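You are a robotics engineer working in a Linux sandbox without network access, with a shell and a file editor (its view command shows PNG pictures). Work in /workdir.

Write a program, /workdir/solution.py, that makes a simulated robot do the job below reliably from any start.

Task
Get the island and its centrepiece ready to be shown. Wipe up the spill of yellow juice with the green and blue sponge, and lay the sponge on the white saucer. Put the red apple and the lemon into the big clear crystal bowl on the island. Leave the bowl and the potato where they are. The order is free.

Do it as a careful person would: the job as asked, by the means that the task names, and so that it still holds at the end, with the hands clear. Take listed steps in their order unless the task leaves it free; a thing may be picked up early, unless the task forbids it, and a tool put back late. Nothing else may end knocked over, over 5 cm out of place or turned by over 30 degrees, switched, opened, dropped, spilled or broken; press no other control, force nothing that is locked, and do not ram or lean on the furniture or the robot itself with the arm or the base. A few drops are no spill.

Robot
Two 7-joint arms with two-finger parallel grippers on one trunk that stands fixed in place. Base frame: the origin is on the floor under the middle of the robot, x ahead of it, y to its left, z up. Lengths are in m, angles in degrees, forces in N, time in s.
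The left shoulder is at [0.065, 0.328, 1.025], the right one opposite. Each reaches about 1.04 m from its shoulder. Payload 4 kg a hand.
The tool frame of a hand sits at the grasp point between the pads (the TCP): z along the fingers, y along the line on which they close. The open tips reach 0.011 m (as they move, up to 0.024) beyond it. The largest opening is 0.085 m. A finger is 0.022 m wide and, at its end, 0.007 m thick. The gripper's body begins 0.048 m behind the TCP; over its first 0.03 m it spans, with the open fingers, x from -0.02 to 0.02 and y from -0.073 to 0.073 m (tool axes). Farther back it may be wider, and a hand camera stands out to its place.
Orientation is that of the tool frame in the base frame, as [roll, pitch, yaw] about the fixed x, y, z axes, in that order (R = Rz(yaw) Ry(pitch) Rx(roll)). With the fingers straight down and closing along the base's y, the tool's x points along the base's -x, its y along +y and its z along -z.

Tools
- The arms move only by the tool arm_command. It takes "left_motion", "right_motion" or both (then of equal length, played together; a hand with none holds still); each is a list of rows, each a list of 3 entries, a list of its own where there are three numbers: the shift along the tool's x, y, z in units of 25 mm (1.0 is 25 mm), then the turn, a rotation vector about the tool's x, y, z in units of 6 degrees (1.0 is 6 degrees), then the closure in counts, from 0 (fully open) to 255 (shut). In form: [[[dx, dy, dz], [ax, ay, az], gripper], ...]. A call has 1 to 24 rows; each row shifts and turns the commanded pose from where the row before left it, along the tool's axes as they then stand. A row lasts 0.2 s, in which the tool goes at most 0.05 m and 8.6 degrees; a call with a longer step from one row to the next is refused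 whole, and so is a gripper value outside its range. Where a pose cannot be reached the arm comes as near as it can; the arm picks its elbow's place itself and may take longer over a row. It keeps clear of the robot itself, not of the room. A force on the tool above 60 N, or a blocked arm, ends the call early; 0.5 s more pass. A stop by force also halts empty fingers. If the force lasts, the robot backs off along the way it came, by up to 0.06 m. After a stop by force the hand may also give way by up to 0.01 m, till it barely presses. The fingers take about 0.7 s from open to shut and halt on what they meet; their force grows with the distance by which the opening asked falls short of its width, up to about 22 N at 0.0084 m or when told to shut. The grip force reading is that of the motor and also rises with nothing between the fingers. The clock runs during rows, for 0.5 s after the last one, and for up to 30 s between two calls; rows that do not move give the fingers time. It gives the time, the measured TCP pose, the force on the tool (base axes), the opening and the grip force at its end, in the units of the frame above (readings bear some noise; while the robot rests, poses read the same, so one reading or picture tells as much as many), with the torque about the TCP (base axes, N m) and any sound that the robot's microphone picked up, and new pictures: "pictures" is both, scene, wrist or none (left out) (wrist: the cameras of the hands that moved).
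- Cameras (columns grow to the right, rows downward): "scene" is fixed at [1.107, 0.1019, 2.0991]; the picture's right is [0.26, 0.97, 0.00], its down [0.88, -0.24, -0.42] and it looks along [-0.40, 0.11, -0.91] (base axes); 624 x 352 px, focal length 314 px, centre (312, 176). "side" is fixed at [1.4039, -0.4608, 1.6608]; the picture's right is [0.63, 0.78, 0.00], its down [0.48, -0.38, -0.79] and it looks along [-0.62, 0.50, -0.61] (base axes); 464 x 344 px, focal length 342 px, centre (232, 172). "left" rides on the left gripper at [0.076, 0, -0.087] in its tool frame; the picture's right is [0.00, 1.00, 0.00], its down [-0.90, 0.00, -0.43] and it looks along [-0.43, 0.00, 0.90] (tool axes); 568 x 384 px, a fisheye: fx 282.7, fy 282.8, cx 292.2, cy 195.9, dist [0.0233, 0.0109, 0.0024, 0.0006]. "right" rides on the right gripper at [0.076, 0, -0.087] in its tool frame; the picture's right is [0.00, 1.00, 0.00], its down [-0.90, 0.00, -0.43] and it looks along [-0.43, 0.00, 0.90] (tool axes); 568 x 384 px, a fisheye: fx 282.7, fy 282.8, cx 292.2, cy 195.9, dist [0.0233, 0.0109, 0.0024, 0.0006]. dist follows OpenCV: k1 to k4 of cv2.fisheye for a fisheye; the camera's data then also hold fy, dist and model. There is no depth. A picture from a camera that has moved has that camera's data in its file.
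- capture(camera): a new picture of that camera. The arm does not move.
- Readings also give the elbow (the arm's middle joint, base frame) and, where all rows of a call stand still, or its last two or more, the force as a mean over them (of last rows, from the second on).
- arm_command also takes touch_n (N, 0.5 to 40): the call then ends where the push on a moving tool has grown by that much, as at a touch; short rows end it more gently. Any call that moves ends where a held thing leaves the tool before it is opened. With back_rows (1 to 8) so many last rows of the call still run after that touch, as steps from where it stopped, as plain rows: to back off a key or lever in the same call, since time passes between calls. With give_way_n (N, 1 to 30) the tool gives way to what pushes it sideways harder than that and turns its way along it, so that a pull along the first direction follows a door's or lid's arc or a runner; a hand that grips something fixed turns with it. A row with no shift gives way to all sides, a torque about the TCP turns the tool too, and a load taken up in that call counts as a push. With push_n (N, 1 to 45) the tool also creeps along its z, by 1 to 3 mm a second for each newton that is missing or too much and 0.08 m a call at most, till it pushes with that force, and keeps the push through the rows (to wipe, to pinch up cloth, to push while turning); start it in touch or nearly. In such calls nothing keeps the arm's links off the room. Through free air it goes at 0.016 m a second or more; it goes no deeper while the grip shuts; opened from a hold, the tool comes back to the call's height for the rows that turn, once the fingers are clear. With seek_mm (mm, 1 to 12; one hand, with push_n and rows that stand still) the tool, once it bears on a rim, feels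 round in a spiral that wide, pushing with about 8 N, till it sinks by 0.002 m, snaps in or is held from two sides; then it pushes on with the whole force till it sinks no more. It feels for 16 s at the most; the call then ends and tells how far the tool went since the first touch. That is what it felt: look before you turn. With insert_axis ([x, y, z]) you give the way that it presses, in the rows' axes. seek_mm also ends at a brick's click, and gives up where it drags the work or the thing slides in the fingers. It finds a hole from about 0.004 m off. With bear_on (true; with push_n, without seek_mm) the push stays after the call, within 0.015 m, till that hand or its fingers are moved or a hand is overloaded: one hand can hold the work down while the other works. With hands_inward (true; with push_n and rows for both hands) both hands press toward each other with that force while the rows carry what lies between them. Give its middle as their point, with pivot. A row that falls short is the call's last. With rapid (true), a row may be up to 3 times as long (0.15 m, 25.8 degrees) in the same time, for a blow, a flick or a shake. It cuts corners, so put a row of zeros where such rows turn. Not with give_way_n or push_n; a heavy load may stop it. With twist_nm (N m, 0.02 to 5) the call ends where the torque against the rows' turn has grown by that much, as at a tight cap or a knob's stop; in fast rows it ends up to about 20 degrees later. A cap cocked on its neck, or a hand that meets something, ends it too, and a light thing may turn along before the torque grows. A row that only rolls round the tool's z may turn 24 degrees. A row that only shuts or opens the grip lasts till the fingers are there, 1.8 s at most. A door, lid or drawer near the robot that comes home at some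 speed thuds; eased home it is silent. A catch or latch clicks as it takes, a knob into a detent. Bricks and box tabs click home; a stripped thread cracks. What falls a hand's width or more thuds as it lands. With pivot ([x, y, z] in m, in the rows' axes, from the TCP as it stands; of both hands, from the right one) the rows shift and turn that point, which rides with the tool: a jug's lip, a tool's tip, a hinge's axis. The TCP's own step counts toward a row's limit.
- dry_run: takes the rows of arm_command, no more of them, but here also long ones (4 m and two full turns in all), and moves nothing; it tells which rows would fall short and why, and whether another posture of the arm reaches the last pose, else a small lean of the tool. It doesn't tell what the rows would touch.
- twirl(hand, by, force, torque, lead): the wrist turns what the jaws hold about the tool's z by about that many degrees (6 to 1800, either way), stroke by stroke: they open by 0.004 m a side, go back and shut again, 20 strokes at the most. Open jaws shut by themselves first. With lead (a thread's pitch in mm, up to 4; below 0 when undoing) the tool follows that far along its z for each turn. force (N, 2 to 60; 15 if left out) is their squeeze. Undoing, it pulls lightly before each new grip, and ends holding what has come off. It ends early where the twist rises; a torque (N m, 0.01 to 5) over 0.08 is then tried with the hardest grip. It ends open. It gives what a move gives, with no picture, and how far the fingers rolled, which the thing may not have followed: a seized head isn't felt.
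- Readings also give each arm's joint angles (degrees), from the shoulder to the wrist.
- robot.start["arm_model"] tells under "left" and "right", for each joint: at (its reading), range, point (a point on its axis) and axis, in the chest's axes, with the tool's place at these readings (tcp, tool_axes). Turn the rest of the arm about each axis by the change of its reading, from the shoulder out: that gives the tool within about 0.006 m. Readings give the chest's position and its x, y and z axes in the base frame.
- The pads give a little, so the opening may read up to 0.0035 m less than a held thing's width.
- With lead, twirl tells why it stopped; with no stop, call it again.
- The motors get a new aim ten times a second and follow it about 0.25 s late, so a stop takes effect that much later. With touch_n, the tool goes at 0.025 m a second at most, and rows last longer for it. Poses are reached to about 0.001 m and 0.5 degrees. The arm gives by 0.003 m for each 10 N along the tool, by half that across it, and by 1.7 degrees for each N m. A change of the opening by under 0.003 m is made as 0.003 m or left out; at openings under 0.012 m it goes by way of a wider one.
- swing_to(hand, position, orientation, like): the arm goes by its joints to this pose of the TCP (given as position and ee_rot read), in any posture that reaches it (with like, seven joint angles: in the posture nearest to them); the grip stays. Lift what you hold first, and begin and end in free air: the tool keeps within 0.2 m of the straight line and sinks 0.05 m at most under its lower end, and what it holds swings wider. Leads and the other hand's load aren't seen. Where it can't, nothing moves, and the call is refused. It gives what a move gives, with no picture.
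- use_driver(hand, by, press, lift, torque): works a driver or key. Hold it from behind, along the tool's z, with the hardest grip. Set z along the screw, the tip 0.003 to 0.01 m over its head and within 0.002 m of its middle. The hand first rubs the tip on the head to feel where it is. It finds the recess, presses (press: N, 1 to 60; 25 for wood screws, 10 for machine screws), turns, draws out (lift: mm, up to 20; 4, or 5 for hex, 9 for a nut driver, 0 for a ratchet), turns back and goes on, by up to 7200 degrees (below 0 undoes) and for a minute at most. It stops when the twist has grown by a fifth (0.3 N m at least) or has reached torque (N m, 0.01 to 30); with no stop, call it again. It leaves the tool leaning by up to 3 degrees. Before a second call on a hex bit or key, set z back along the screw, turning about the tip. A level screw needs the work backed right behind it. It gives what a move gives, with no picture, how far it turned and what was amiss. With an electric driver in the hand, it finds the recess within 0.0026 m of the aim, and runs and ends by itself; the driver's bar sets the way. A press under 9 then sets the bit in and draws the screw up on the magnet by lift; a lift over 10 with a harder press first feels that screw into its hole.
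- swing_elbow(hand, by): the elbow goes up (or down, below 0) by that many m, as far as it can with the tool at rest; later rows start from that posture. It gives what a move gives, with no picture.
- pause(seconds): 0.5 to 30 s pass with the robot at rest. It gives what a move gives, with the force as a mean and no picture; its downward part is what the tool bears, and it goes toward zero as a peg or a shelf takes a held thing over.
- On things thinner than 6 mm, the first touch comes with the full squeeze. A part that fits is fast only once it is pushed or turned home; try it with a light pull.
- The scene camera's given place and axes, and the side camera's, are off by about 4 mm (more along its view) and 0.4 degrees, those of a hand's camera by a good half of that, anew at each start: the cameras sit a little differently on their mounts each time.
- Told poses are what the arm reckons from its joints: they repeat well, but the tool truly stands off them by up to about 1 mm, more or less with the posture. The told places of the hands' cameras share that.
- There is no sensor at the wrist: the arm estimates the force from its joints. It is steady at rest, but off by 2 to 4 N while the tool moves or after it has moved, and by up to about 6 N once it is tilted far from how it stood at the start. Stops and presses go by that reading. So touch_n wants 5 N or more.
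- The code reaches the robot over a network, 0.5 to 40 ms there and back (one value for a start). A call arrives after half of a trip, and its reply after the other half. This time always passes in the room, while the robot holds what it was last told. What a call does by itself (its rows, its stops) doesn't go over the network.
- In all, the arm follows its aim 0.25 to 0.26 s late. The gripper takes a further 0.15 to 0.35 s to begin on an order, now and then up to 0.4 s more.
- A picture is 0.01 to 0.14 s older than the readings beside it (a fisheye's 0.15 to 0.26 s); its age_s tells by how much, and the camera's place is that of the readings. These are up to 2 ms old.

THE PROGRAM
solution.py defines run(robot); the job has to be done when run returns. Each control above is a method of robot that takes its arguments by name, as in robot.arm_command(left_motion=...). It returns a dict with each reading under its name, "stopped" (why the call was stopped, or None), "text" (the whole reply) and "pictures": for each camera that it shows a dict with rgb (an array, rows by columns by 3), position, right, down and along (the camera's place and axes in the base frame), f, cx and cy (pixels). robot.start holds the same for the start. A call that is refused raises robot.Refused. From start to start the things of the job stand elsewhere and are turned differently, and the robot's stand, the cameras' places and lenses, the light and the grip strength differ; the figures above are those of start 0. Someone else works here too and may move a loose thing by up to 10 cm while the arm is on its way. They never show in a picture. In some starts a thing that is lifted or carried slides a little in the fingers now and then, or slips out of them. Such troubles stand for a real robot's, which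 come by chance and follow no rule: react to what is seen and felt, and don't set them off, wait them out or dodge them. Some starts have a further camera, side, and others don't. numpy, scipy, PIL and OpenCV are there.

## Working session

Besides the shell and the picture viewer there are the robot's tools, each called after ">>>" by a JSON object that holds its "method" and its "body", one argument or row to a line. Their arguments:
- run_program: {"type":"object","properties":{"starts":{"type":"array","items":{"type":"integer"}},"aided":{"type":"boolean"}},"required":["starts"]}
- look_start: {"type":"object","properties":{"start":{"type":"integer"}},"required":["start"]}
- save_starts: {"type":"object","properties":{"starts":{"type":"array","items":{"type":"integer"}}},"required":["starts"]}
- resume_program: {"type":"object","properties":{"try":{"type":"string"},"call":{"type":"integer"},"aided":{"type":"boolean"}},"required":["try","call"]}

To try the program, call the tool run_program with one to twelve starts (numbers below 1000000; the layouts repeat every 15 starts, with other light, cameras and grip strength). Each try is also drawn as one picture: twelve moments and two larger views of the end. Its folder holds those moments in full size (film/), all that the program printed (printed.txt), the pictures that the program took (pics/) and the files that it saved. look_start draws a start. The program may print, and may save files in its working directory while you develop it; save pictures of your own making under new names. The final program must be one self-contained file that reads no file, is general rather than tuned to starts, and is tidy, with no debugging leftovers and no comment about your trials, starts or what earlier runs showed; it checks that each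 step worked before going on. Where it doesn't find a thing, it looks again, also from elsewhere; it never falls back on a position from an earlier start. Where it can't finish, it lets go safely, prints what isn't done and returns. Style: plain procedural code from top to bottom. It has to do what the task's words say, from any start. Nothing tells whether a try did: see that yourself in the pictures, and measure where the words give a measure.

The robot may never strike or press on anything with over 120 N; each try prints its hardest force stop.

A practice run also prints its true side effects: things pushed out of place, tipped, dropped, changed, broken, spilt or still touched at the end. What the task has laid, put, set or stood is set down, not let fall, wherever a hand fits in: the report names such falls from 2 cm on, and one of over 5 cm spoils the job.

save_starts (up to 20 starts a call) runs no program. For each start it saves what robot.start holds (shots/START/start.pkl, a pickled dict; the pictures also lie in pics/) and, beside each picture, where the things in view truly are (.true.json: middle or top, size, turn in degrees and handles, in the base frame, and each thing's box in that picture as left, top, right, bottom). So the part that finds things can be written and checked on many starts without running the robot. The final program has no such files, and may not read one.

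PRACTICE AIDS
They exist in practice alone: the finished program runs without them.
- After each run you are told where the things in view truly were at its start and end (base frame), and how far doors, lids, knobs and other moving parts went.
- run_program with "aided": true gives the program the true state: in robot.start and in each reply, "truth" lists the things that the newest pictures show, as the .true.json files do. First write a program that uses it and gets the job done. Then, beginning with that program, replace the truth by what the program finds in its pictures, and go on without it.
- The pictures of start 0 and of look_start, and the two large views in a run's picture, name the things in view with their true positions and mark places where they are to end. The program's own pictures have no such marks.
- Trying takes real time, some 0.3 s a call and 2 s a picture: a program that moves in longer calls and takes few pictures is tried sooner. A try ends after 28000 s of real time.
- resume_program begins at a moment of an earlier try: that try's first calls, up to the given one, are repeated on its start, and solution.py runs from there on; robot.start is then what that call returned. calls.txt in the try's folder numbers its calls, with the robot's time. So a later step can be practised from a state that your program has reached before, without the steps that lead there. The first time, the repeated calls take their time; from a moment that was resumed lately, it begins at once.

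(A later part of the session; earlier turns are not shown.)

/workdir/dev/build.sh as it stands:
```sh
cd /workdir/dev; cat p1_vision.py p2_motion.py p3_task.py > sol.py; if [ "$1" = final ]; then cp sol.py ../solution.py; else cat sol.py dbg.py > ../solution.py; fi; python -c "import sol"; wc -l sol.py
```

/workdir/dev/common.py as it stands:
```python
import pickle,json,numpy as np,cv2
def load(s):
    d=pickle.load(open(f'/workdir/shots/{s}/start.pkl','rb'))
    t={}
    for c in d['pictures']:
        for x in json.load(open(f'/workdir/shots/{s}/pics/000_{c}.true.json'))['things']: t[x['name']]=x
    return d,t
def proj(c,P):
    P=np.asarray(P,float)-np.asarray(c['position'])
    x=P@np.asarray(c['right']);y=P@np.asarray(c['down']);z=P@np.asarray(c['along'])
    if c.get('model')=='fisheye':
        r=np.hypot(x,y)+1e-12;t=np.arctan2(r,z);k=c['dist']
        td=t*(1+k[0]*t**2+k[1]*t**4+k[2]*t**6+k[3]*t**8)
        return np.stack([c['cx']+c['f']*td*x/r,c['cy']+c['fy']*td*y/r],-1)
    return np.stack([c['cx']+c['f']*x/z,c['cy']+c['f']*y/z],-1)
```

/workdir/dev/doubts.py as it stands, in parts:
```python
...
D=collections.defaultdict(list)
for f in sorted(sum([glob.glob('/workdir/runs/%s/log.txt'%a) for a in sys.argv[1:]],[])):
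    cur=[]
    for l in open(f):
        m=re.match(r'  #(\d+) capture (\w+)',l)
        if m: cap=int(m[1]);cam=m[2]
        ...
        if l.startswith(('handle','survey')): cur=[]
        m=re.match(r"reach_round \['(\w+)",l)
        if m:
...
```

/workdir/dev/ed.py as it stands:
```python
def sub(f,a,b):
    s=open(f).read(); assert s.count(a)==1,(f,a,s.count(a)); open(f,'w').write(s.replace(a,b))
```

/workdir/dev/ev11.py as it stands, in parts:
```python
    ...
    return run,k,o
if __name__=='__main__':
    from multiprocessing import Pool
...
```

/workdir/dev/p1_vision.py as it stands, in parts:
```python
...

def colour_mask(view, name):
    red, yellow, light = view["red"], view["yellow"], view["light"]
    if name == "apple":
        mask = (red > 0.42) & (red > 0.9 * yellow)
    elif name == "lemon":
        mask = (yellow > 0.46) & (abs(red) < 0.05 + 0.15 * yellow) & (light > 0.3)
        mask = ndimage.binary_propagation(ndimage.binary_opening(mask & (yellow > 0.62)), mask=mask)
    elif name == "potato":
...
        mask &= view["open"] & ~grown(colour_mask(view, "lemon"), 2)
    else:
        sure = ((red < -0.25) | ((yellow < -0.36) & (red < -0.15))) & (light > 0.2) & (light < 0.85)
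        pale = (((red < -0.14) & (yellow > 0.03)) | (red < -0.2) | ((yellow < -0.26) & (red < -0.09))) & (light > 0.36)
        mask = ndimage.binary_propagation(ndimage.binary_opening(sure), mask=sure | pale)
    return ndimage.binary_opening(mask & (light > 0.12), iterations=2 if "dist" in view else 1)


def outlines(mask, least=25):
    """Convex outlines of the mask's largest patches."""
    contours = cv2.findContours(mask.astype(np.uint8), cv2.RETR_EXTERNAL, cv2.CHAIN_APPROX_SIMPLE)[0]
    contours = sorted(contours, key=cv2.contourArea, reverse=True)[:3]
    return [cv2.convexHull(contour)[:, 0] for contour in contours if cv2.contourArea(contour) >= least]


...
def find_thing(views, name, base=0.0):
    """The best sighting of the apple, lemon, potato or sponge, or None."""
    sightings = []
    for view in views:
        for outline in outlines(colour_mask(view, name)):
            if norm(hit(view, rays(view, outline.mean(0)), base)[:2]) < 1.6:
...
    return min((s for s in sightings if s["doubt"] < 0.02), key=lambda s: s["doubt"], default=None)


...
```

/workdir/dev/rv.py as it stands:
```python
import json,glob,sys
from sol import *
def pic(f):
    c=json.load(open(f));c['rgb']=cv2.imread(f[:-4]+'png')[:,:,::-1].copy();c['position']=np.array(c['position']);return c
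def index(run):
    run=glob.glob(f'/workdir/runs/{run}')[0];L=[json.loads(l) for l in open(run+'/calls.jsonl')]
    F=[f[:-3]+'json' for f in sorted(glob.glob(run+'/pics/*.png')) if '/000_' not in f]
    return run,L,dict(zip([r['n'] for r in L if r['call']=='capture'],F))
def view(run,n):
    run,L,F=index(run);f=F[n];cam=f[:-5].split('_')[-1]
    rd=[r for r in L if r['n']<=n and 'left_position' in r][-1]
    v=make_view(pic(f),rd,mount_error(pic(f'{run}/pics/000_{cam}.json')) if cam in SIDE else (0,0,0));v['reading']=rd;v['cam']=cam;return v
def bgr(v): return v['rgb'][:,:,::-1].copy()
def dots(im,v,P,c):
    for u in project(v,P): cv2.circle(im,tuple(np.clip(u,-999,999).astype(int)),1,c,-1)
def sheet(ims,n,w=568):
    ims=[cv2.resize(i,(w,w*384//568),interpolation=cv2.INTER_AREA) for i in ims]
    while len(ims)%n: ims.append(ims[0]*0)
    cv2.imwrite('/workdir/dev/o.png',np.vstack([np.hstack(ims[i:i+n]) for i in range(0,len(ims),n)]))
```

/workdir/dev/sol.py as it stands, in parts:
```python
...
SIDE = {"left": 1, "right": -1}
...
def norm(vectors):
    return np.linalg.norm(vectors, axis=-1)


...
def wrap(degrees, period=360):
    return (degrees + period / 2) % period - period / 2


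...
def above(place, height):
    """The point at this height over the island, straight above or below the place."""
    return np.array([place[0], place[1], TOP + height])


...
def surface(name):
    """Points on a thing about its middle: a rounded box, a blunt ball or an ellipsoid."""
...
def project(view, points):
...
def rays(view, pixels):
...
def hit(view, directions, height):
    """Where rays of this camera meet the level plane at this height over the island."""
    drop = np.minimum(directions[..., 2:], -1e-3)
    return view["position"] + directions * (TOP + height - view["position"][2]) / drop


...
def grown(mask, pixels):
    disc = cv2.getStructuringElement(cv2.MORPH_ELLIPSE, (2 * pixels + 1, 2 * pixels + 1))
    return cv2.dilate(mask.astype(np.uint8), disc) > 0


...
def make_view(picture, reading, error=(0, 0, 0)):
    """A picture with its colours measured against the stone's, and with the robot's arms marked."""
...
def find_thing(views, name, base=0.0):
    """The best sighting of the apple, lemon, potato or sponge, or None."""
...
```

View /workdir/dev/o.png

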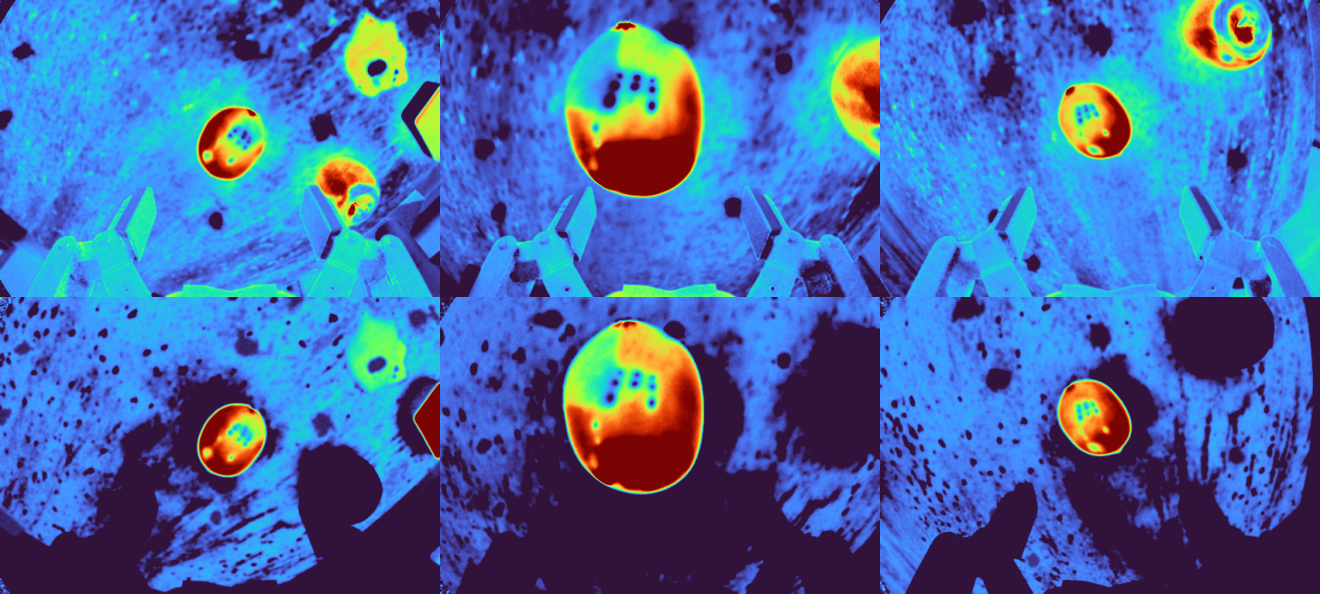

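```bash
cd /workdir/dev; cat > stress.py <<'EOF'
# close-up target sightings under synthetic exposure change
from rv import *
import re,collections
def expose(rgb,g):
    if g==1: return rgb
    w=np.percentile(rgb.reshape(-1,3),99.9,axis=0).clip(215,255);lin=(rgb/w)**2.2*g
    return (np.minimum(lin+.35*np.maximum(lin.max(2,keepdims=True)-1,0),1)**(1/2.2)*w).astype(np.uint8)
def cases(pats,names):
    C=[]
    for f in sorted(sum([glob.glob('/workdir/runs/%s/log.txt'%a) for a in pats],[])):
        cur=[];run=f.split('/')[3]
        for l in open(f):
            m=re.match(r'  #(\d+) capture (\w+)',l)
            if m: cap=int(m[1]);cam=m[2]
            m=re.match(r"    sight \['(\w+)'\] -> \{'place': (\[.*?\]), 'yaw': ([-\d.]+).*'doubt': ([\d.]+)",l)
            if m and cam in SIDE: cur.append([run,cap,m[1],eval(m[2]),float(m[3]),float(m[4])])
            if l.startswith(('handle','survey')): cur=[]
            m=re.match(r"reach_round \['(\w+)",l)
            if m and m[1] in names:
                for c in cur:
                    if c[2]!=m[1]: continue
                    if run=='016_start155' and c[2]=='lemon': c[3:]=[[.479,.164],148,0]
                    if c[5]<.006: C.append(c)
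    return C
def one(c):
    run,n,name,p,y,_=c;v=view(run,n);o=[];R,L,F=index(run);P=pic(F[n]);e=(v['position']-P['position'])@v['axes'].T
    for g in G:
        s=find_thing([make_view(dict(P,rgb=expose(P['rgb'],g)),v['reading'],e)],name)
        o.append((name,g,(999,0,0) if s is None else (int(1000*norm(s['place'][:2]-p[:2])),0 if name=='apple' else int(abs(wrap(s['yaw']-y,180))),int(1000*s['doubt'])),run[1:].replace('_start',':')+'#%d'%n))
    return o
if __name__=='__main__':
    from multiprocessing import Pool
    G=eval(sys.argv[2]);cv2.setNumThreads(1);D=collections.defaultdict(list)
    for o in Pool(2).imap(one,cases(sys.argv[3:],sys.argv[1].split(','))):
        for x in o: D[x[:2]].append(x[2:])
    for k in sorted(D):
        L=D[k];a=np.array([x[0] for x in L]);print(k,len(L),'none',(a[:,0]==999).sum(),'>4mm',((a[:,0]>4)&(a[:,0]<999)).sum(),'>12deg',(a[:,1]>12).sum(),' '.join('%s%s'%(x[1],str(x[0]).replace(' ','')) for x in sorted(L,key=lambda x:-x[0][0]-x[0][1]/3)[:4]))
EOF
time python stress.py lemon,apple,sponge '(.5,1,1.3,1.7)' '012*' '016*' '011*' '017*'
```

```text
('apple', 0.5) 114 none 0 >4mm 0 >12deg 0 11:100#27(0,0,1) 11:100#29(0,0,1) 11:100#31(0,0,3) 11:101#27(0,0,1)
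('apple', 1) 114 none 0 >4mm 0 >12deg 0 11:100#27(0,0,1) 11:100#29(0,0,1) 11:100#31(0,0,3) 11:101#27(0,0,1)
('apple', 1.3) 114 none 0 >4mm 0 >12deg 0 17:166#51(1,0,3) 11:100#27(0,0,1) 11:100#29(0,0,2) 11:100#31(0,0,3)
('apple', 1.7) 114 none 0 >4mm 0 >12deg 0 11:29#29(2,0,8) 12:105#31(2,0,7) 17:170#69(2,0,8) 11:101#31(1,0,4)
('lemon', 0.5) 124 none 0 >4mm 7 >12deg 6 16:155#17(51,6,17) 16:155#15(39,7,16) 16:155#13(35,17,11) 16:155#19(18,33,8)
('lemon', 1) 124 none 0 >4mm 7 >12deg 6 16:155#17(50,2,17) 16:155#13(35,17,11) 16:155#15(38,7,15) 16:155#19(17,32,7)
('lemon', 1.3) 124 none 0 >4mm 8 >12deg 6 16:155#17(54,1,18) 16:155#15(45,9,17) 16:155#13(39,12,12) 16:155#19(33,27,11)
('lemon', 1.7) 124 none 14 >4mm 17 >12deg 14 11:9#7(999,0,0) 12:104#9(999,0,0) 16:155#11(999,0,0) 16:155#13(999,0,0)
('sponge', 0.5) 111 none 0 >4mm 0 >12deg 0 11:22#59(0,1,3) 12:105#54(0,1,5) 11:100#47(0,0,3) 11:100#49(0,0,3)
('sponge', 1) 111 none 0 >4mm 0 >12deg 0 11:100#47(0,0,3) 11:100#49(0,0,3) 11:100#51(0,0,5) 11:101#50(0,0,3)
('sponge', 1.3) 111 none 0 >4mm 0 >12deg 0 16:150#59(3,0,2) 17:170#87(3,0,3) 12:105#54(0,2,4) 11:22#59(0,1,3)
('sponge', 1.7) 111 none 0 >4mm 1 >12deg 0 12:107#51(4,3,4) 17:170#89(5,0,4) 11:100#51(4,0,5) 11:34#53(4,0,4)
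real	1m0.407s
user	1m51.058s
sys	0m5.621s
```

```bash
cd /workdir/dev
cat > seed.py <<'EOF'
from stress import *
from common import load
def peaks(v,centre):
    r,y=v['red'],v['yellow'];hue=(r>-.14)&(r<.05+.15*y)&(v['light']>.3)
    m=np.zeros(r.shape,np.uint8)
    if (centre-v['position'])@v['axes'][2]>0: cv2.fillConvexPoly(m,cv2.convexHull(project(v,centre+surface('apple')*1.5).astype(np.int32)),1)
    m=grown(m,8);G=hit(v,rays(v,np.moveaxis(np.mgrid[:r.shape[0],:r.shape[1]][::-1],0,-1)),0);hue&=norm(G[...,:2])<1.6
    o=[]
    for a in(y,y-r,y-2*r):
        a=ndimage.grey_erosion(a*hue,size=3);k=(a*~m).argmax();o.append((round(float((a*m).max()),2),round(float(a.ravel()[k]),2),G.reshape(-1,3)[k,:2].round(2).tolist()))
    return o
def shot(s):
    d,t=load(s);return [(g,c,s,peaks(make_view(dict(p,rgb=expose(p['rgb'],g)),d),np.array(t['lemon']['centre']))) for c,p in d['pictures'].items() for g in(1,1.3)]
def close(c):
    run,n,name,p,y,_=c;v=view(run,n);R,L,F=index(run);P=pic(F[n])
    return [(g,'close',run[1:].replace('_start',':')+'#%d'%n,peaks(make_view(dict(P,rgb=expose(P['rgb'],g)),v['reading']),above(p,.028))) for g in(1,1.3,1.7)]
if __name__=='__main__':
    from multiprocessing import Pool
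    cv2.setNumThreads(1);P=Pool(2);R=sum(P.map(shot,[*range(80),*range(200,220)])+P.map(close,cases(['011*','012*','016*','017*'],['lemon'])),[])
    for i,k in enumerate(('y','y-r','y-2r')):
        for g in(1,1.3,1.7):
            print(k,g,'true',sorted((r[3][i][0],r[2]) for r in R if r[0]==g and r[1]in('close','scene'))[:5],'\n     false',sorted(((r[3][i][1],r[1][:3],r[2],r[3][i][2]) for r in R if r[0]==g),key=lambda x:-x[0])[:5])
EOF
time python seed.py
```

```text
Traceback (most recent call last):
  File "/workdir/dev/seed.py", line 22, in <module>
    print(k,g,'true',sorted((r[3][i][0],r[2]) for r in R if r[0]==g and r[1]in('close','scene'))[:5],'\n     false',sorted(((r[3][i][1],r[1][:3],r[2],r[3][i][2]) for r in R if r[0]==g),key=lambda x:-x[0])[:5])
                     ~~~~~~^^^^^^^^^^^^^^^^^^^^^^^^^^^^^^^^^^^^^^^^^^^^^^^^^^^^^^^^^^^^^^^^^^^^^
TypeError: '<' not supported between instances of 'str' and 'int'

real	0m59.094s
user	1m38.303s
sys	0m11.302s
```

```bash
cd /workdir/dev; sed -i 's/sorted((r\[3\]\[i\]\[0\],r\[2\])/sorted((r[3][i][0],str(r[2]))/' seed.py; python seed.py
```

```text
y 1 true [(0.7, '16:155#11'), (0.7, '207'), (0.75, '204'), (0.79, '57'), (0.79, '75')] 
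     false [(1.03, 'sce', 70, [1.0, -0.44]), (0.5, 'sce', 66, [0.68, -0.83]), (0.46, 'sce', 48, [0.62, -1.38]), (0.42, 'sce', 41, [0.63, -0.82]), (0.41, 'sid', 7, [1.39, -0.62])]
y 1.3 true [(0.54, '204'), (0.58, '35'), (0.59, '34'), (0.6, '209'), (0.61, '21')] 
     false [(1.06, 'sce', 70, [1.0, -0.44]), (0.44, 'rig', 26, [0.56, -0.08]), (0.43, 'rig', 56, [0.57, -0.08]), (0.43, 'rig', 201, [0.7, -0.16]), (0.42, 'rig', 29, [0.56, -0.69])]
y 1.7 true [(0.47, '16:155#21'), (0.5, '16:155#11'), (0.52, '16:155#23'), (0.53, '11:9#7'), (0.54, '16:159#9')] 
     false [(0.43, 'clo', '17:178#25', [0.58, -0.04]), (0.41, 'clo', '16:155#11', [0.6, 0.0]), (0.4, 'clo', '17:178#23', [0.8, -0.08]), (0.39, 'clo', '11:34#7', [0.39, -0.38]), (0.39, 'clo', '16:153#24', [0.56, -0.76])]
y-r 1 true [(0.66, '16:155#11'), (0.71, '207'), (0.74, '16:155#21'), (0.79, '16:155#13'), (0.79, '16:155#23')] 
     false [(0.9, 'sce', 70, [1.0, -0.44]), (0.44, 'sce', 66, [0.65, -0.83]), (0.37, 'rig', 5, [0.55, 0.01]), (0.37, 'sce', 13, [1.43, -0.51]), (0.37, 'sce', 202, [1.38, -0.62])]
y-r 1.3 true [(0.57, '209'), (0.6, '34'), (0.61, '35'), (0.62, '16:155#11'), (0.62, '204')] 
     false [(0.91, 'sce', 70, [1.0, -0.44]), (0.41, 'rig', 29, [0.55, -0.69]), (0.41, 'rig', 60, [0.68, 0.16]), (0.41, 'sce', 66, [0.63, -0.13]), (0.4, 'rig', 66, [0.72, -0.14])]
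y-r 1.7 true [(0.47, '16:155#21'), (0.5, '16:155#11'), (0.52, '16:155#23'), (0.53, '11:9#7'), (0.54, '16:159#9')] 
     false [(0.4, 'clo', '16:155#11', [0.6, 0.0]), (0.38, 'clo', '11:19#7', [0.39, -0.38]), (0.37, 'clo', '16:153#26', [0.52, -0.81]), (0.37, 'clo', '17:178#23', [0.78, -0.13]), (0.36, 'clo', '11:22#6', [0.44, 0.16])]
y-2r 1 true [(0.63, '16:155#11'), (0.68, '16:155#13'), (0.7, '16:155#21'), (0.72, '16:155#23'), (0.74, '207')] 
     false [(0.76, 'sce', 70, [1.0, -0.44]), (0.42, 'sce', 5, [1.23, -0.39]), (0.41, 'rig', 60, [0.67, 0.22]), (0.4, 'sce', 66, [0.67, -0.15]), (0.38, 'sce', 13, [1.43, -0.51])]
y-2r 1.3 true [(0.56, '209'), (0.6, '16:155#11'), (0.62, '16:155#13'), (0.62, '213'), (0.62, '35')] 
     false [(0.76, 'sce', 70, [1.0, -0.44]), (0.53, 'rig', 60, [0.68, 0.16]), (0.49, 'rig', 75, [0.67, 0.23]), (0.45, 'sce', 13, [1.43, -0.52]), (0.43, 'lef', 28, [0.48, -0.19])]
y-2r 1.7 true [(0.47, '16:155#21'), (0.5, '16:155#11'), (0.51, '16:155#23'), (0.53, '11:9#7'), (0.54, '16:159#9')] 
     false [(0.42, 'clo', '11:29#7', [0.25, -0.56]), (0.4, 'clo', '16:157#13', [0.4, -0.19]), (0.39, 'clo', '16:155#11', [0.6, 0.0]), (0.38, 'clo', '11:19#7', [0.39, -0.38]), (0.36, 'clo', '12:107#10', [0.44, 0.17])]
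```

```bash
cd /workdir/dev; python - <<'EOF'
from ed import sub
f='p1_vision.py'
sub(f,'''def colour_mask(view, name):
''','''def spread(sure, likely):
    """The sure pixels, and those likely ones that hang together with them."""
    return ndimage.binary_propagation(ndimage.binary_opening(sure), mask=sure | likely)


def colour_mask(view, name, faintest=0.3):
    """The pixels of a thing's colour. Bright light bleaches the lemon, so its faintest tint can be chosen."""
''')
sub(f,'''        mask = (yellow > 0.46) & (abs(red) < 0.05 + 0.15 * yellow) & (light > 0.3)
        mask = ndimage.binary_propagation(ndimage.binary_opening(mask & (yellow > 0.62)), mask=mask)
''','''        hue = (red > -0.14) & (red < 0.05 + 0.15 * yellow) & (light > 0.3)
        mask = spread(hue & (yellow - red > 0.52), hue & (yellow - 2 * red > faintest))
''')
sub(f,'mask = ndimage.binary_propagation(ndimage.binary_opening(sure), mask=sure | pale)','mask = spread(sure, pale)')
sub(f,'''    for view in views:
        for outline in outlines(colour_mask(view, name)):
''','''    for view, faintest in itertools.product(views, (0.45, 0.28, 0.12) if name == "lemon" else (0.3,)):
        for outline in outlines(colour_mask(view, name, faintest)):
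''')
EOF
sh build.sh; python stress.py lemon '(.5,1,1.3,1.7)' '01*'; python ev2.py scene '[*range(80),*range(200,220)]' | grep -v "^  "; python ev2.py side '[*range(80),*range(200,220)]' | grep "^lem";  python ev2.py left,right '[*range(80),*range(200,220)]' | grep -A4 "^lem"
```

```text
1037 sol.py
('lemon', 0.5) 279 none 0 >4mm 0 >12deg 0 16:153#24(4,9,2) 16:155#25(2,5,3) 16:155#19(3,2,1) 16:155#21(3,2,1)
('lemon', 1) 279 none 0 >4mm 0 >12deg 0 16:153#24(4,9,2) 16:155#25(2,5,3) 16:155#19(3,2,1) 16:155#21(3,2,1)
('lemon', 1.3) 279 none 0 >4mm 0 >12deg 0 14:138#8(4,12,3) 17:177#23(2,9,2) 16:155#25(2,7,4) 16:155#21(3,2,1)
('lemon', 1.7) 279 none 0 >4mm 5 >12deg 7 16:155#11(30,80,15) 16:155#21(33,66,16) 16:155#23(16,72,6) 16:155#17(6,83,9)
apple 100 err pct [ 7. 13.] worst [(1, 'scene', 22, 0, 8.0), (7, 'scene', 20, 0, 9.0), (22, 'scene', 20, 0, 8.5), (214, 'scene', 20, 0, 8.6), (55, 'scene', 19, 0, 8.7), (18, 'scene', 18, 0, 13.3), (205, 'scene', 18, 0, 9.2)]
lemon 100 err pct [ 7.  14.3] worst [(1, 'scene', 23, -3, 5.8), (22, 'scene', 22, -5, 8.7), (214, 'scene', 21, -2, 6.4), (7, 'scene', 18, -9, 9.8), (18, 'scene', 18, -8, 7.1), (55, 'scene', 18, -1, 7.4), (205, 'scene', 18, 0, 7.1)]
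sponge 95 err pct [ 8.  15.6] worst [(1, 'scene', 31, 0, 8.2), (214, 'scene', 21, -3, 8.4), (22, 'scene', 20, 2, 10.7), (40, 'scene', 19, 0, 11.4), (55, 'scene', 18, 1, 9.2), (32, 'scene', 17, 1, 12.9), (205, 'scene', 17, 0, 9.6)]
saucer 100 err pct [ 8.  14.1] worst [(1, 'scene', 30, 0, 0), (4, 'scene', 23, 0, 0), (214, 'scene', 20, 0, 0), (22, 'scene', 19, 0, 0), (7, 'scene', 18, 0, 0), (40, 'scene', 18, 0, 0), (55, 'scene', 17, 0, 0)]
spill 100 err pct [ 9. 18.] worst [(22, 'scene', 32, 0, 36), (19, 'scene', 29, 0, 14), (1, 'scene', 23, 0, 52), (64, 'scene', 21, 0, 38), (214, 'scene', 21, 0, 38), (40, 'scene', 20, 0, 51), (4, 'scene', 19, 0, 34)]
potato 47 err pct [ 7.  13.8] worst [(1, 'scene', 22, 0, 8.9), (4, 'scene', 21, 0, 10.0), (214, 'scene', 21, 0, 9.7), (64, 'scene', 16, 0, 9.6), (18, 'scene', 15, 0, 7.8), (19, 'scene', 13, 0, 12.4), (32, 'scene', 13, 0, 9.1)]
lemon 81 err pct [ 6. 10.] worst [(207, 'side', 18, 0, 13.8), (7, 'side', 17, 2, 8.0), (205, 'side', 16, 4, 18.3), (71, 'side', 14, 4, 16.2), (16, 'side', 12, -15, 10.7), (47, 'side', 11, -26, 17.1), (51, 'side', 11, -1, 10.7)]
lemon 110 err pct [2. 5.] worst [(12, 'left', 10, 31, 16.7), (218, 'left', 8, 1, 9.3), (57, 'left', 6, 36, 16.3), (213, 'left', 6, 12, 11.3), (1, 'left', 5, 6, 3.7), (7, 'left', 5, 5, 2.0), (38, 'left', 5, -6, 9.8)]
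    doubt 0 3 25 err med/max 4.0 5.0 yaw max 6.0
    doubt 3 4.5 29 err med/max 2.0 5.0 yaw max 21.0
    doubt 4.5 7 29 err med/max 1.0 5.0 yaw max 19.0
    doubt 7 20 27 err med/max 3.0 10.0 yaw max 36.0
```

```bash
cd /workdir; sh dev/build.sh final; wc -l solution.py; sed -n 1,420p solution.py
```

```text
1037 sol.py
1037 solution.py
"""Put the lemon and the apple into the crystal bowl, wipe up the juice, lay the sponge on the saucer.

Lengths are in metres, angles in degrees, places in the robot's base frame.
"""
import itertools

import cv2
import numpy as np
from scipy import ndimage
from scipy.optimize import least_squares, minimize
from scipy.spatial import cKDTree
from scipy.spatial.transform import Rotation

# ---------------------------------------------------------------- measures

UP = np.array([0.0, 0.0, 1.0])
TOP = 0.925                                  # height of the island
SIDE = {"left": 1, "right": -1}
SHOULDER = {hand: np.array([0.06, 0.33 * side, 1.0248]) for hand, side in SIDE.items()}
UPPER_ARM, FOREARM, WRIST_TO_TCP = 0.4208, 0.3144, 0.3095
REACH = 0.7335                               # from shoulder to wrist, with the elbow all but straight
FULL_OPENING, GRIP_STEP = 0.085, 0.0034
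TRAVEL_HEIGHT = 0.125                        # of the TCP over the island: clears all but the bowl
OVER_BOWL = 0.31                             # of the TCP over the island: clears the bowl too
FINGERTIP_PIXELS = [(198.7, 238), (385.1, 238)]   # inner corners of the open fingers in a well-mounted hand camera

# Where a hand goes to search: direction (away from the other arm) and distance from its shoulder, and tilt.
LOOKOUTS = [(45, 0.5, 35), (0, 0.58, 60), (0, 0.5, 30), (-45, 0.5, 35), (-45, 0.3, 5), (20, 0.3, 5)]

# The hand as balls (x, y, z, radius) in the tool frame: wrist, plug, cameras, knuckles, pads.
HAND = np.array([(0, 0, z, 0.0385) for z in np.arange(-0.125, -0.26, -0.015)]
                + [(0, 0, -0.28, 0.045), (0, 0, -0.31, 0.05)]
                + [(-0.043, 0, z, 0.019) for z in (-0.097, -0.112)]
                + [(0.08, 0, -0.103, 0.025), (0.066, 0.03, -0.157, 0.022), (0.066, -0.03, -0.157, 0.022)]
                + [(0, y, z, 0.024) for y in (-0.058, 0.058) for z in (-0.04, -0.06, -0.08)]
                + [(0, y, z, 0.015) for y in (-0.047, 0.047) for z in (0.003, -0.02)])

# Half the length, width and height of the loose things.
HALF = {"apple": (0.037, 0.037, 0.0325), "lemon": (0.039, 0.029, 0.0285),
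        "potato": (0.046, 0.032, 0.026), "sponge": (0.045, 0.030, 0.016)}
GRIP_FORCE = {"apple": 13, "lemon": 7, "sponge": 5}
SAUCER_RADIUS, SAUCER_HEIGHT, SAUCER_FLOOR = 0.0745, 0.02, 0.01

# A quarter of the bowl's rim: bearing from its long axis, radius, height. Each end dips to a spout.
BOWL_RIM = np.array([
    (0, 0.176, 0.173), (6, 0.174, 0.182), (12, 0.169, 0.195), (18, 0.166, 0.209), (24, 0.162, 0.233),
    (30, 0.158, 0.259), (33, 0.153, 0.275), (36, 0.150, 0.285), (39, 0.146, 0.288), (42, 0.141, 0.284),
    (45, 0.134, 0.269), (48, 0.129, 0.249), (54, 0.119, 0.219), (57, 0.113, 0.206), (60, 0.110, 0.195),
    (63, 0.110, 0.190), (66, 0.113, 0.188), (69, 0.121, 0.187), (72, 0.127, 0.187), (75, 0.130, 0.190),
    (78, 0.130, 0.194), (84, 0.124, 0.199), (90, 0.118, 0.203)])
BOWL_FLOOR, BOWL_FLOOR_RADIUS = 0.035, 0.073

# The map on which pictures are laid out as if seen from straight above.
CELL = 0.004
MAP = np.stack(np.meshgrid(np.arange(0.08, 1.4, CELL), np.arange(-1.2, 1.2, CELL), indexing="ij"), -1)


# ---------------------------------------------------------------- geometry

def norm(vectors):
    return np.linalg.norm(vectors, axis=-1)


def unit(vectors):
    return vectors / norm(vectors)[..., None]


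def turn(axis, degrees):
    return cv2.Rodrigues(np.radians(degrees) * np.asarray(axis, float))[0]


def heading(degrees):
    angle = np.radians(degrees)
    return np.stack([np.cos(angle), np.sin(angle), 0 * angle], -1)


def bearing(vector):
    return np.degrees(np.arctan2(vector[1], vector[0]))


def wrap(degrees, period=360):
    return (degrees + period / 2) % period - period / 2


def cheapest(choices):
    """Of (cost, choice) pairs, the choice that costs least, or None."""
    return min(choices, key=lambda pair: pair[0])[1] if choices else None


def above(place, height):
    """The point at this height over the island, straight above or below the place."""
    return np.array([place[0], place[1], TOP + height])


def bowl_outline(place, yaw, step, share=1.0):
    """Points round the bowl's wall, at this share of the way from its floor up to its rim."""
    around = np.arange(0, 360, step)
    folded = abs(wrap(around, 180))
    radius = BOWL_FLOOR_RADIUS + share * (np.interp(folded, BOWL_RIM[:, 0], BOWL_RIM[:, 1]) - BOWL_FLOOR_RADIUS)
    height = BOWL_FLOOR + share * (np.interp(folded, BOWL_RIM[:, 0], BOWL_RIM[:, 2]) - BOWL_FLOOR)
    return above(place, 0) + radius[:, None] * heading(around + yaw) + height[:, None] * UP


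def bowl_wall(bowl, step):
    shares = np.linspace(0, 1, 80 // step)
    return np.vstack([bowl_outline(bowl["place"], bowl["yaw"], step, share) for share in shares])


def surface(name):
    """Points on a thing about its middle: a rounded box, a blunt ball or an ellipsoid."""
    rise = np.radians(np.arange(-80, 81, 16))[:, None, None]
    power = 0.7 if name == "apple" else 1.0
    ball = (np.cos(rise) ** power * heading(np.arange(7.5, 360, 15))
            + np.sign(rise) * abs(np.sin(rise)) ** power * UP).reshape(-1, 3)
    if name == "sponge":
        return np.sign(ball) * (np.array(HALF[name]) - 0.005) + 0.005 * ball
    return ball * HALF[name]


# ---------------------------------------------------------------- cameras

def fisheye_radius(view, angle):
    return angle * (1 + sum(k * angle ** (2 * i + 2) for i, k in enumerate(view["dist"])))


def project(view, points):
    x, y, z = np.moveaxis((points - view["position"]) @ view["axes"].T, -1, 0)
    if "dist" in view:
        off = np.hypot(x, y) + 1e-9
        scale = fisheye_radius(view, np.arctan2(off, z)) / off
    else:
        scale = 1 / np.maximum(z, 1e-3)
    return np.stack([view["cx"] + view["f"] * scale * x, view["cy"] + view["f"] * scale * y], -1)


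def rays(view, pixels):
    flat = (pixels - np.array([view["cx"], view["cy"]])) / view["f"]
    if "dist" in view:
        angles = np.linspace(0, 1.5, 300)
        off = norm(flat) + 1e-9
        flat = flat * (np.tan(np.interp(off, fisheye_radius(view, angles), angles)) / off)[..., None]
    return unit(flat @ view["axes"][:2] + view["axes"][2])


def hit(view, directions, height):
    """Where rays of this camera meet the level plane at this height over the island."""
    drop = np.minimum(directions[..., 2:], -1e-3)
    return view["position"] + directions * (TOP + height - view["position"][2]) / drop


def view_doubt(view, place):
    """About how far this camera may misplace what it sees there."""
    toward = place - view["position"]
    return 0.004 * norm(toward) / unit(toward)[2] ** 2


def sample(view, image, points):
    """The image's values at these points of the room, zero outside the picture."""
    pixels = project(view, points).astype(np.float32)
    values = cv2.remap(image.astype(np.float32), pixels.reshape(len(pixels), -1, 2), None, cv2.INTER_LINEAR)
    return values.reshape(points.shape[:-1])


def mapped(view, image, height):
    return sample(view, image, np.dstack([MAP, np.full(MAP.shape[:2], TOP + height)]))


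def shifted(layer, offset):
    """A map whose cells hold what the layer has at this offset from them."""
    move = np.float32([[1, 0, -offset[1] / CELL], [0, 1, -offset[0] / CELL]])
    return cv2.warpAffine(layer, move, layer.shape[::-1])


def grown(mask, pixels):
    disc = cv2.getStructuringElement(cv2.MORPH_ELLIPSE, (2 * pixels + 1, 2 * pixels + 1))
    return cv2.dilate(mask.astype(np.uint8), disc) > 0


def mount_error(picture):
    """How far a hand camera stands from its told place, along its own axes, judged by the open fingertips."""
    down, across = np.gradient(cv2.GaussianBlur(picture["rgb"][..., 0].astype(np.float32), (0, 0), 1))
    left = 175 + np.median(across[255:272, 175:225], 0).argmax()
    right = 365 + np.median(across[255:272, 365:415], 0).argmin()
    row = 218 + np.median(down[218:262, np.r_[left - 17:left - 6, right + 7:right + 18]], 1).argmin()
    middles = []
    for corners in (FINGERTIP_PIXELS, [(left, row), (right, row)]):
        pair = rays(dict(picture, axes=np.eye(3)), np.array(corners, float))
        middles.append(pair.mean(0) * FULL_OPENING / norm(pair[1] - pair[0]))
    error = middles[0] - middles[1]
    return error if norm(error) < 0.013 else np.zeros(3)


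def tool_pose(reading, hand):
    rotation = Rotation.from_euler("xyz", reading[hand + "_ee_rot"], degrees=True).as_matrix()
    return np.array(reading[hand + "_position"]), rotation


def arm_balls(reading, hand):
    place, rotation = tool_pose(reading, hand)
    joints = [SHOULDER[hand] - 0.28 * UP, SHOULDER[hand], reading[hand + "_elbow"],
              place - WRIST_TO_TCP * rotation[:, 2]]
    links = np.vstack([np.linspace(a, b, 12) for a, b in zip(joints, joints[1:])])
    return np.vstack([np.c_[links, np.full(len(links), 0.058)],
                      np.c_[place + HAND[:, :3] @ rotation.T, HAND[:, 3]]])


def make_view(picture, reading, error=(0, 0, 0)):
    """A picture with its colours measured against the stone's, and with the robot's arms marked."""
    view = dict(picture, axes=np.array([picture["right"], picture["down"], picture["along"]]))
    view["position"] = picture["position"] + np.array(error) @ view["axes"]
    rgb = picture["rgb"].astype(np.float32)
    rows, columns = rgb.shape[:2]

    hidden = np.zeros((rows, columns), np.uint8)
    for *centre, radius in np.vstack([arm_balls(reading, hand) for hand in SIDE]):
        toward = centre - view["position"]
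        if toward @ view["axes"][2] > radius:
            across = unit(np.cross(toward, view["axes"][0]))
            ring = heading(np.arange(0, 360, 20))[:, :2] @ [across, np.cross(unit(toward), across)]
            cv2.fillPoly(hidden, [project(view, centre + 1.05 * radius * ring).astype(np.int32)], 1)
    view["open"] = hidden == 0
    view["inner"] = ndimage.binary_erosion(view["open"], iterations=3)

    ground = hit(view, rays(view, np.moveaxis(np.mgrid[:rows:4, :columns:4][::-1], 0, -1)), 0)
    ahead = view["open"][::4, ::4] & (ground[..., 0] > 0.25) & (norm(ground[..., :2] - (0.6, 0)) < 0.8)
    stone = rgb[::4, ::4][ahead if ahead.sum() > 1500 else view["open"][::4, ::4]]
    stone = np.median(stone[stone.sum(1) > 0.5 * np.percentile(stone.sum(1), 75)], 0)
    relative = (cv2.GaussianBlur(rgb, (0, 0), 0.7) + 10) / (stone + 10)
    view["red"] = np.log(relative[..., 0] / relative[..., 1])
    view["yellow"] = np.log(relative[..., 1] / relative[..., 2])
    view["light"] = relative.mean(2)
    view["white"] = relative[..., 2]

    grey = rgb.mean(2)
    behind = cv2.medianBlur(grey.astype(np.uint8), 15 if "dist" in view else 9).astype(np.float32)
    on_stone = view["open"] & ~grown(behind < 0.55 * stone.mean(), 4)
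    view["lines"] = np.clip((behind - grey) / (behind + 20) - 0.03, 0, 0.2) * 5 * on_stone
    return view


# ---------------------------------------------------------------- finding things

def spread(sure, likely):
    """The sure pixels, and those likely ones that hang together with them."""
    return ndimage.binary_propagation(ndimage.binary_opening(sure), mask=sure | likely)


def colour_mask(view, name, faintest=0.3):
    """The pixels of a thing's colour. Bright light bleaches the lemon, so its faintest tint can be chosen."""
    red, yellow, light = view["red"], view["yellow"], view["light"]
    if name == "apple":
        mask = (red > 0.42) & (red > 0.9 * yellow)
    elif name == "lemon":
        hue = (red > -0.14) & (red < 0.05 + 0.15 * yellow) & (light > 0.3)
        mask = spread(hue & (yellow - red > 0.52), hue & (yellow - 2 * red > faintest))
    elif name == "potato":
        mask = (yellow > 0.22) & (red > (0.115 if "dist" in view else 0.075)) & (red < 0.42) & (light > 0.3)
        mask &= view["open"] & ~grown(colour_mask(view, "lemon"), 2)
    else:
        sure = ((red < -0.25) | ((yellow < -0.36) & (red < -0.15))) & (light > 0.2) & (light < 0.85)
        pale = (((red < -0.14) & (yellow > 0.03)) | (red < -0.2) | ((yellow < -0.26) & (red < -0.09))) & (light > 0.36)
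        mask = spread(sure, pale)
    return ndimage.binary_opening(mask & (light > 0.12), iterations=2 if "dist" in view else 1)


def outlines(mask, least=25):
    """Convex outlines of the mask's largest patches."""
    contours = cv2.findContours(mask.astype(np.uint8), cv2.RETR_EXTERNAL, cv2.CHAIN_APPROX_SIMPLE)[0]
    contours = sorted(contours, key=cv2.contourArea, reverse=True)[:3]
    return [cv2.convexHull(contour)[:, 0] for contour in contours if cv2.contourArea(contour) >= least]


def fit_outline(view, outline, name, base):
    """Place and yaw at which a thing, lying at the base height, best fills this outline."""
    directions, height = rays(view, outline), base + HALF[name][2]
    middle = unit(directions.max(0) + directions.min(0))
    guess = hit(view, middle, height)
    distance = norm(guess - view["position"])
    across = unit(np.cross(middle, view["axes"][0]))
    fan = heading(np.arange(0, 360, 10))[:, :2] @ [across, np.cross(middle, across)]

    def extents(toward):
        return distance * (toward @ fan.T / (toward @ middle)[:, None]).max(0)

    def misses(pose):
        points = above(pose, height) + shape @ turn(UP, pose[2]).T
        return extents(points - view["position"]) - seen

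    shape, seen = surface(name), extents(directions)
    start = min(([*guess[:2], yaw] for yaw in range(10, 190, 15)), key=lambda pose: norm(misses(pose)))
    fit = least_squares(misses, start, loss="soft_l1", f_scale=0.002, x_scale=[1, 1, 2000], max_nfev=25)
    whole = view["inner"][outline[:, 1], outline[:, 0]].all()
    return {"place": above(fit.x, height), "yaw": fit.x[2], "base": base,
            "doubt": abs(fit.fun).mean() * (1 if whole else 1.5) + view_doubt(view, guess)}


def find_thing(views, name, base=0.0):
    """The best sighting of the apple, lemon, potato or sponge, or None."""
    sightings = []
    for view, faintest in itertools.product(views, (0.45, 0.28, 0.12) if name == "lemon" else (0.3,)):
        for outline in outlines(colour_mask(view, name, faintest)):
            if norm(hit(view, rays(view, outline.mean(0)), base)[:2]) < 1.6:
                sightings.append(fit_outline(view, outline, name, base))
    return min((s for s in sightings if s["doubt"] < 0.02), key=lambda s: s["doubt"], default=None)


def saucer_scores(view):
    """For each map cell, how well a smooth disc round it stands out as whiter, all the way round."""
    white = mapped(view, view["white"], SAUCER_HEIGHT)
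    shown = view["open"] & ~grown(colour_mask(view, "sponge"), 8 if "dist" in view else 1)
    shown = (mapped(view, shown, SAUCER_HEIGHT) > 0.99).astype(np.float32)
    plain = mapped(view, (view["white"] > 0.85) & (view["yellow"] < 0.03), SAUCER_HEIGHT)
    edge, count = np.zeros_like(white), np.zeros_like(white)
    for way in heading(np.arange(0, 360, 10)):
        inner, outer = (SAUCER_RADIUS - 0.007) * way, (SAUCER_RADIUS + 0.006) * way
        both = shifted(shown, 0.8 * inner) * shifted(shown, outer)
        rim = shifted(white, inner)
        step = rim - np.minimum(shifted(white, outer), shifted(white, outer - 0.004 * way))
        uneven = abs(rim - shifted(white, 0.8 * inner))
        edge += both * shifted(plain, inner) * np.clip((step - uneven) / 0.05, -1, 1)
        count += 0.3 + 0.7 * both
    marks = cv2.blur(shown * mapped(view, view["lines"], SAUCER_HEIGHT), (23, 23))
    return cv2.GaussianBlur(edge / count - np.minimum(5 * marks, 0.2), (0, 0), 0.8)


def find_saucer(views, known):
    """The best sighting of the saucer, or None.

    Where it was last seen, less of its rim will do. The bowl's foot, which looks alike, is ruled out.
    """
    odds = sum(bonus * (norm(MAP - known[name]["place"][:2]) < radius)
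               for name, radius, bonus in (("saucer", 0.035, 0.25), ("bowl", 0.12, -1)) if name in known)
    best, sighting = 0.6, None
    for view in views:
        scores = saucer_scores(view) + odds
        if scores.max() > best:
            best, place = scores.max(), above(MAP.reshape(-1, 2)[scores.argmax()], SAUCER_FLOOR)
            sighting = {"place": place, "doubt": 0.002 + view_doubt(view, place)}
    return sighting


def fit_bowl(views, place, yaw):
    """Shift and turn the rim until it lies on the dark lines that the glass shows."""
    pose = np.array([place[0], place[1], yaw])
    for blur, stride in ((0.006, 0.008), (0.002, 0.002)):
        layers = [cv2.GaussianBlur(v["lines"], (0, 0), blur * v["f"] / norm(above(pose, 0.2) - v["position"]))
                  for v in views]

        def mismatch(trial):
            rim = bowl_outline(trial, trial[2], 1.5)
            return -np.mean([sample(view, layer, rim) for view, layer in zip(views, layers)])

        nudges = itertools.product(range(-4, 5), range(-4, 5), [0])
        pose = min((pose + stride * np.array(nudge) for nudge in nudges), key=mismatch)
        simplex = pose + stride * np.array([(0, 0, 0), (1, 0, 0), (0, 1, 0), (0, 0, 400)])
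        fit = minimize(mismatch, pose, method="Nelder-Mead", options={"initial_simplex": simplex, "maxfev": 90})
        pose = fit.x
    return {"place": above(pose, 0), "yaw": pose[2], "score": -fit.fun,
            "doubt": 0.002 + min(view_doubt(view, above(pose, 0)) for view in views)}


def find_bowl(views):
    """Try the rim at every place and yaw of the map, then refine the best matches."""
    layers = {}
    for level in range(17, 30):
        layer = sum(mapped(view, view["lines"], level / 100) for view in views)
        layers[level] = cv2.GaussianBlur(layer, (0, 0), 1.5) - cv2.GaussianBlur(layer, (0, 0), 6)
    matches = []
    for yaw in range(0, 180, 6):
        score = sum(shifted(layers[round(100 * (point[2] - TOP))], point) for point in bowl_outline((0, 0), yaw, 6))
        matches.append((score.max(), yaw, MAP.reshape(-1, 2)[score.argmax()]))
    best = max((fit_bowl(views, place, yaw) for _, yaw, place in sorted(matches)[-4:]), key=lambda b: b["score"])
    return best if best["score"] > 0.22 else None


def juice_map(view):
    """Map cells where this picture shows juice, and cells that it shows without glare or anything in front."""
    things = np.zeros(view["red"].shape, np.uint8)
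    for name in HALF:
        for outline in outlines(colour_mask(view, name), 300 if "dist" in view else 25):
            cv2.fillConvexPoly(things, outline, 1)
    free = view["open"] & ~grown(things | (view["light"] < 0.45), 7 if "dist" in view else 3)
    shown = mapped(view, free, 0) > 0.99
    tint = cv2.GaussianBlur(mapped(view, view["yellow"] - view["red"], 0), (0, 0), 0.7)
    stone = shown
    for _ in range(2):
        weight = cv2.blur(stone.astype(np.float32), (45, 45))
        excess = tint - cv2.blur(tint * stone, (45, 45)) / np.maximum(weight, 1e-3)
        stone = shown & (excess < 0.08)
    return shown & (excess > 0.12) & (tint > 0.1), shown


def find_spill(views, near=None):
    """The points of the largest patch of juice, or None."""
    wet = np.any([juice_map(view)[0] for view in views], 0) & (norm(MAP) < 1.1)
    if near is not None:
        wet &= norm(MAP - near[:2]) < 0.15
    labels, count = ndimage.label(ndimage.binary_opening(wet, iterations=2))
    sizes = np.bincount(labels.ravel())[1:]
    if not count or sizes.max() * CELL ** 2 < 0.001:
        return None
    points = MAP[wet & grown(labels == sizes.argmax() + 1, 4)]
    return {"place": above(points.mean(0), 0), "points": points}


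# ---------------------------------------------------------------- poses and reach
# A pose is (x, y, z, yaw, lean, tilt). With no lean or tilt the fingers point down and the hand's
# camera stands out toward the yaw. Tilt swings the fingertips that way, lean swings them sideways.

def attitude(pose):
    return turn(UP, pose[3]) @ turn((1, 0, 0), pose[4]) @ turn((0, -1, 0), pose[5]) * (1, -1, -1)


def outward(hand, place):
    return bearing(place[:2] - SHOULDER[hand][:2])


def distance_out(hand, place):
    return norm(place[:2] - SHOULDER[hand][:2])
```

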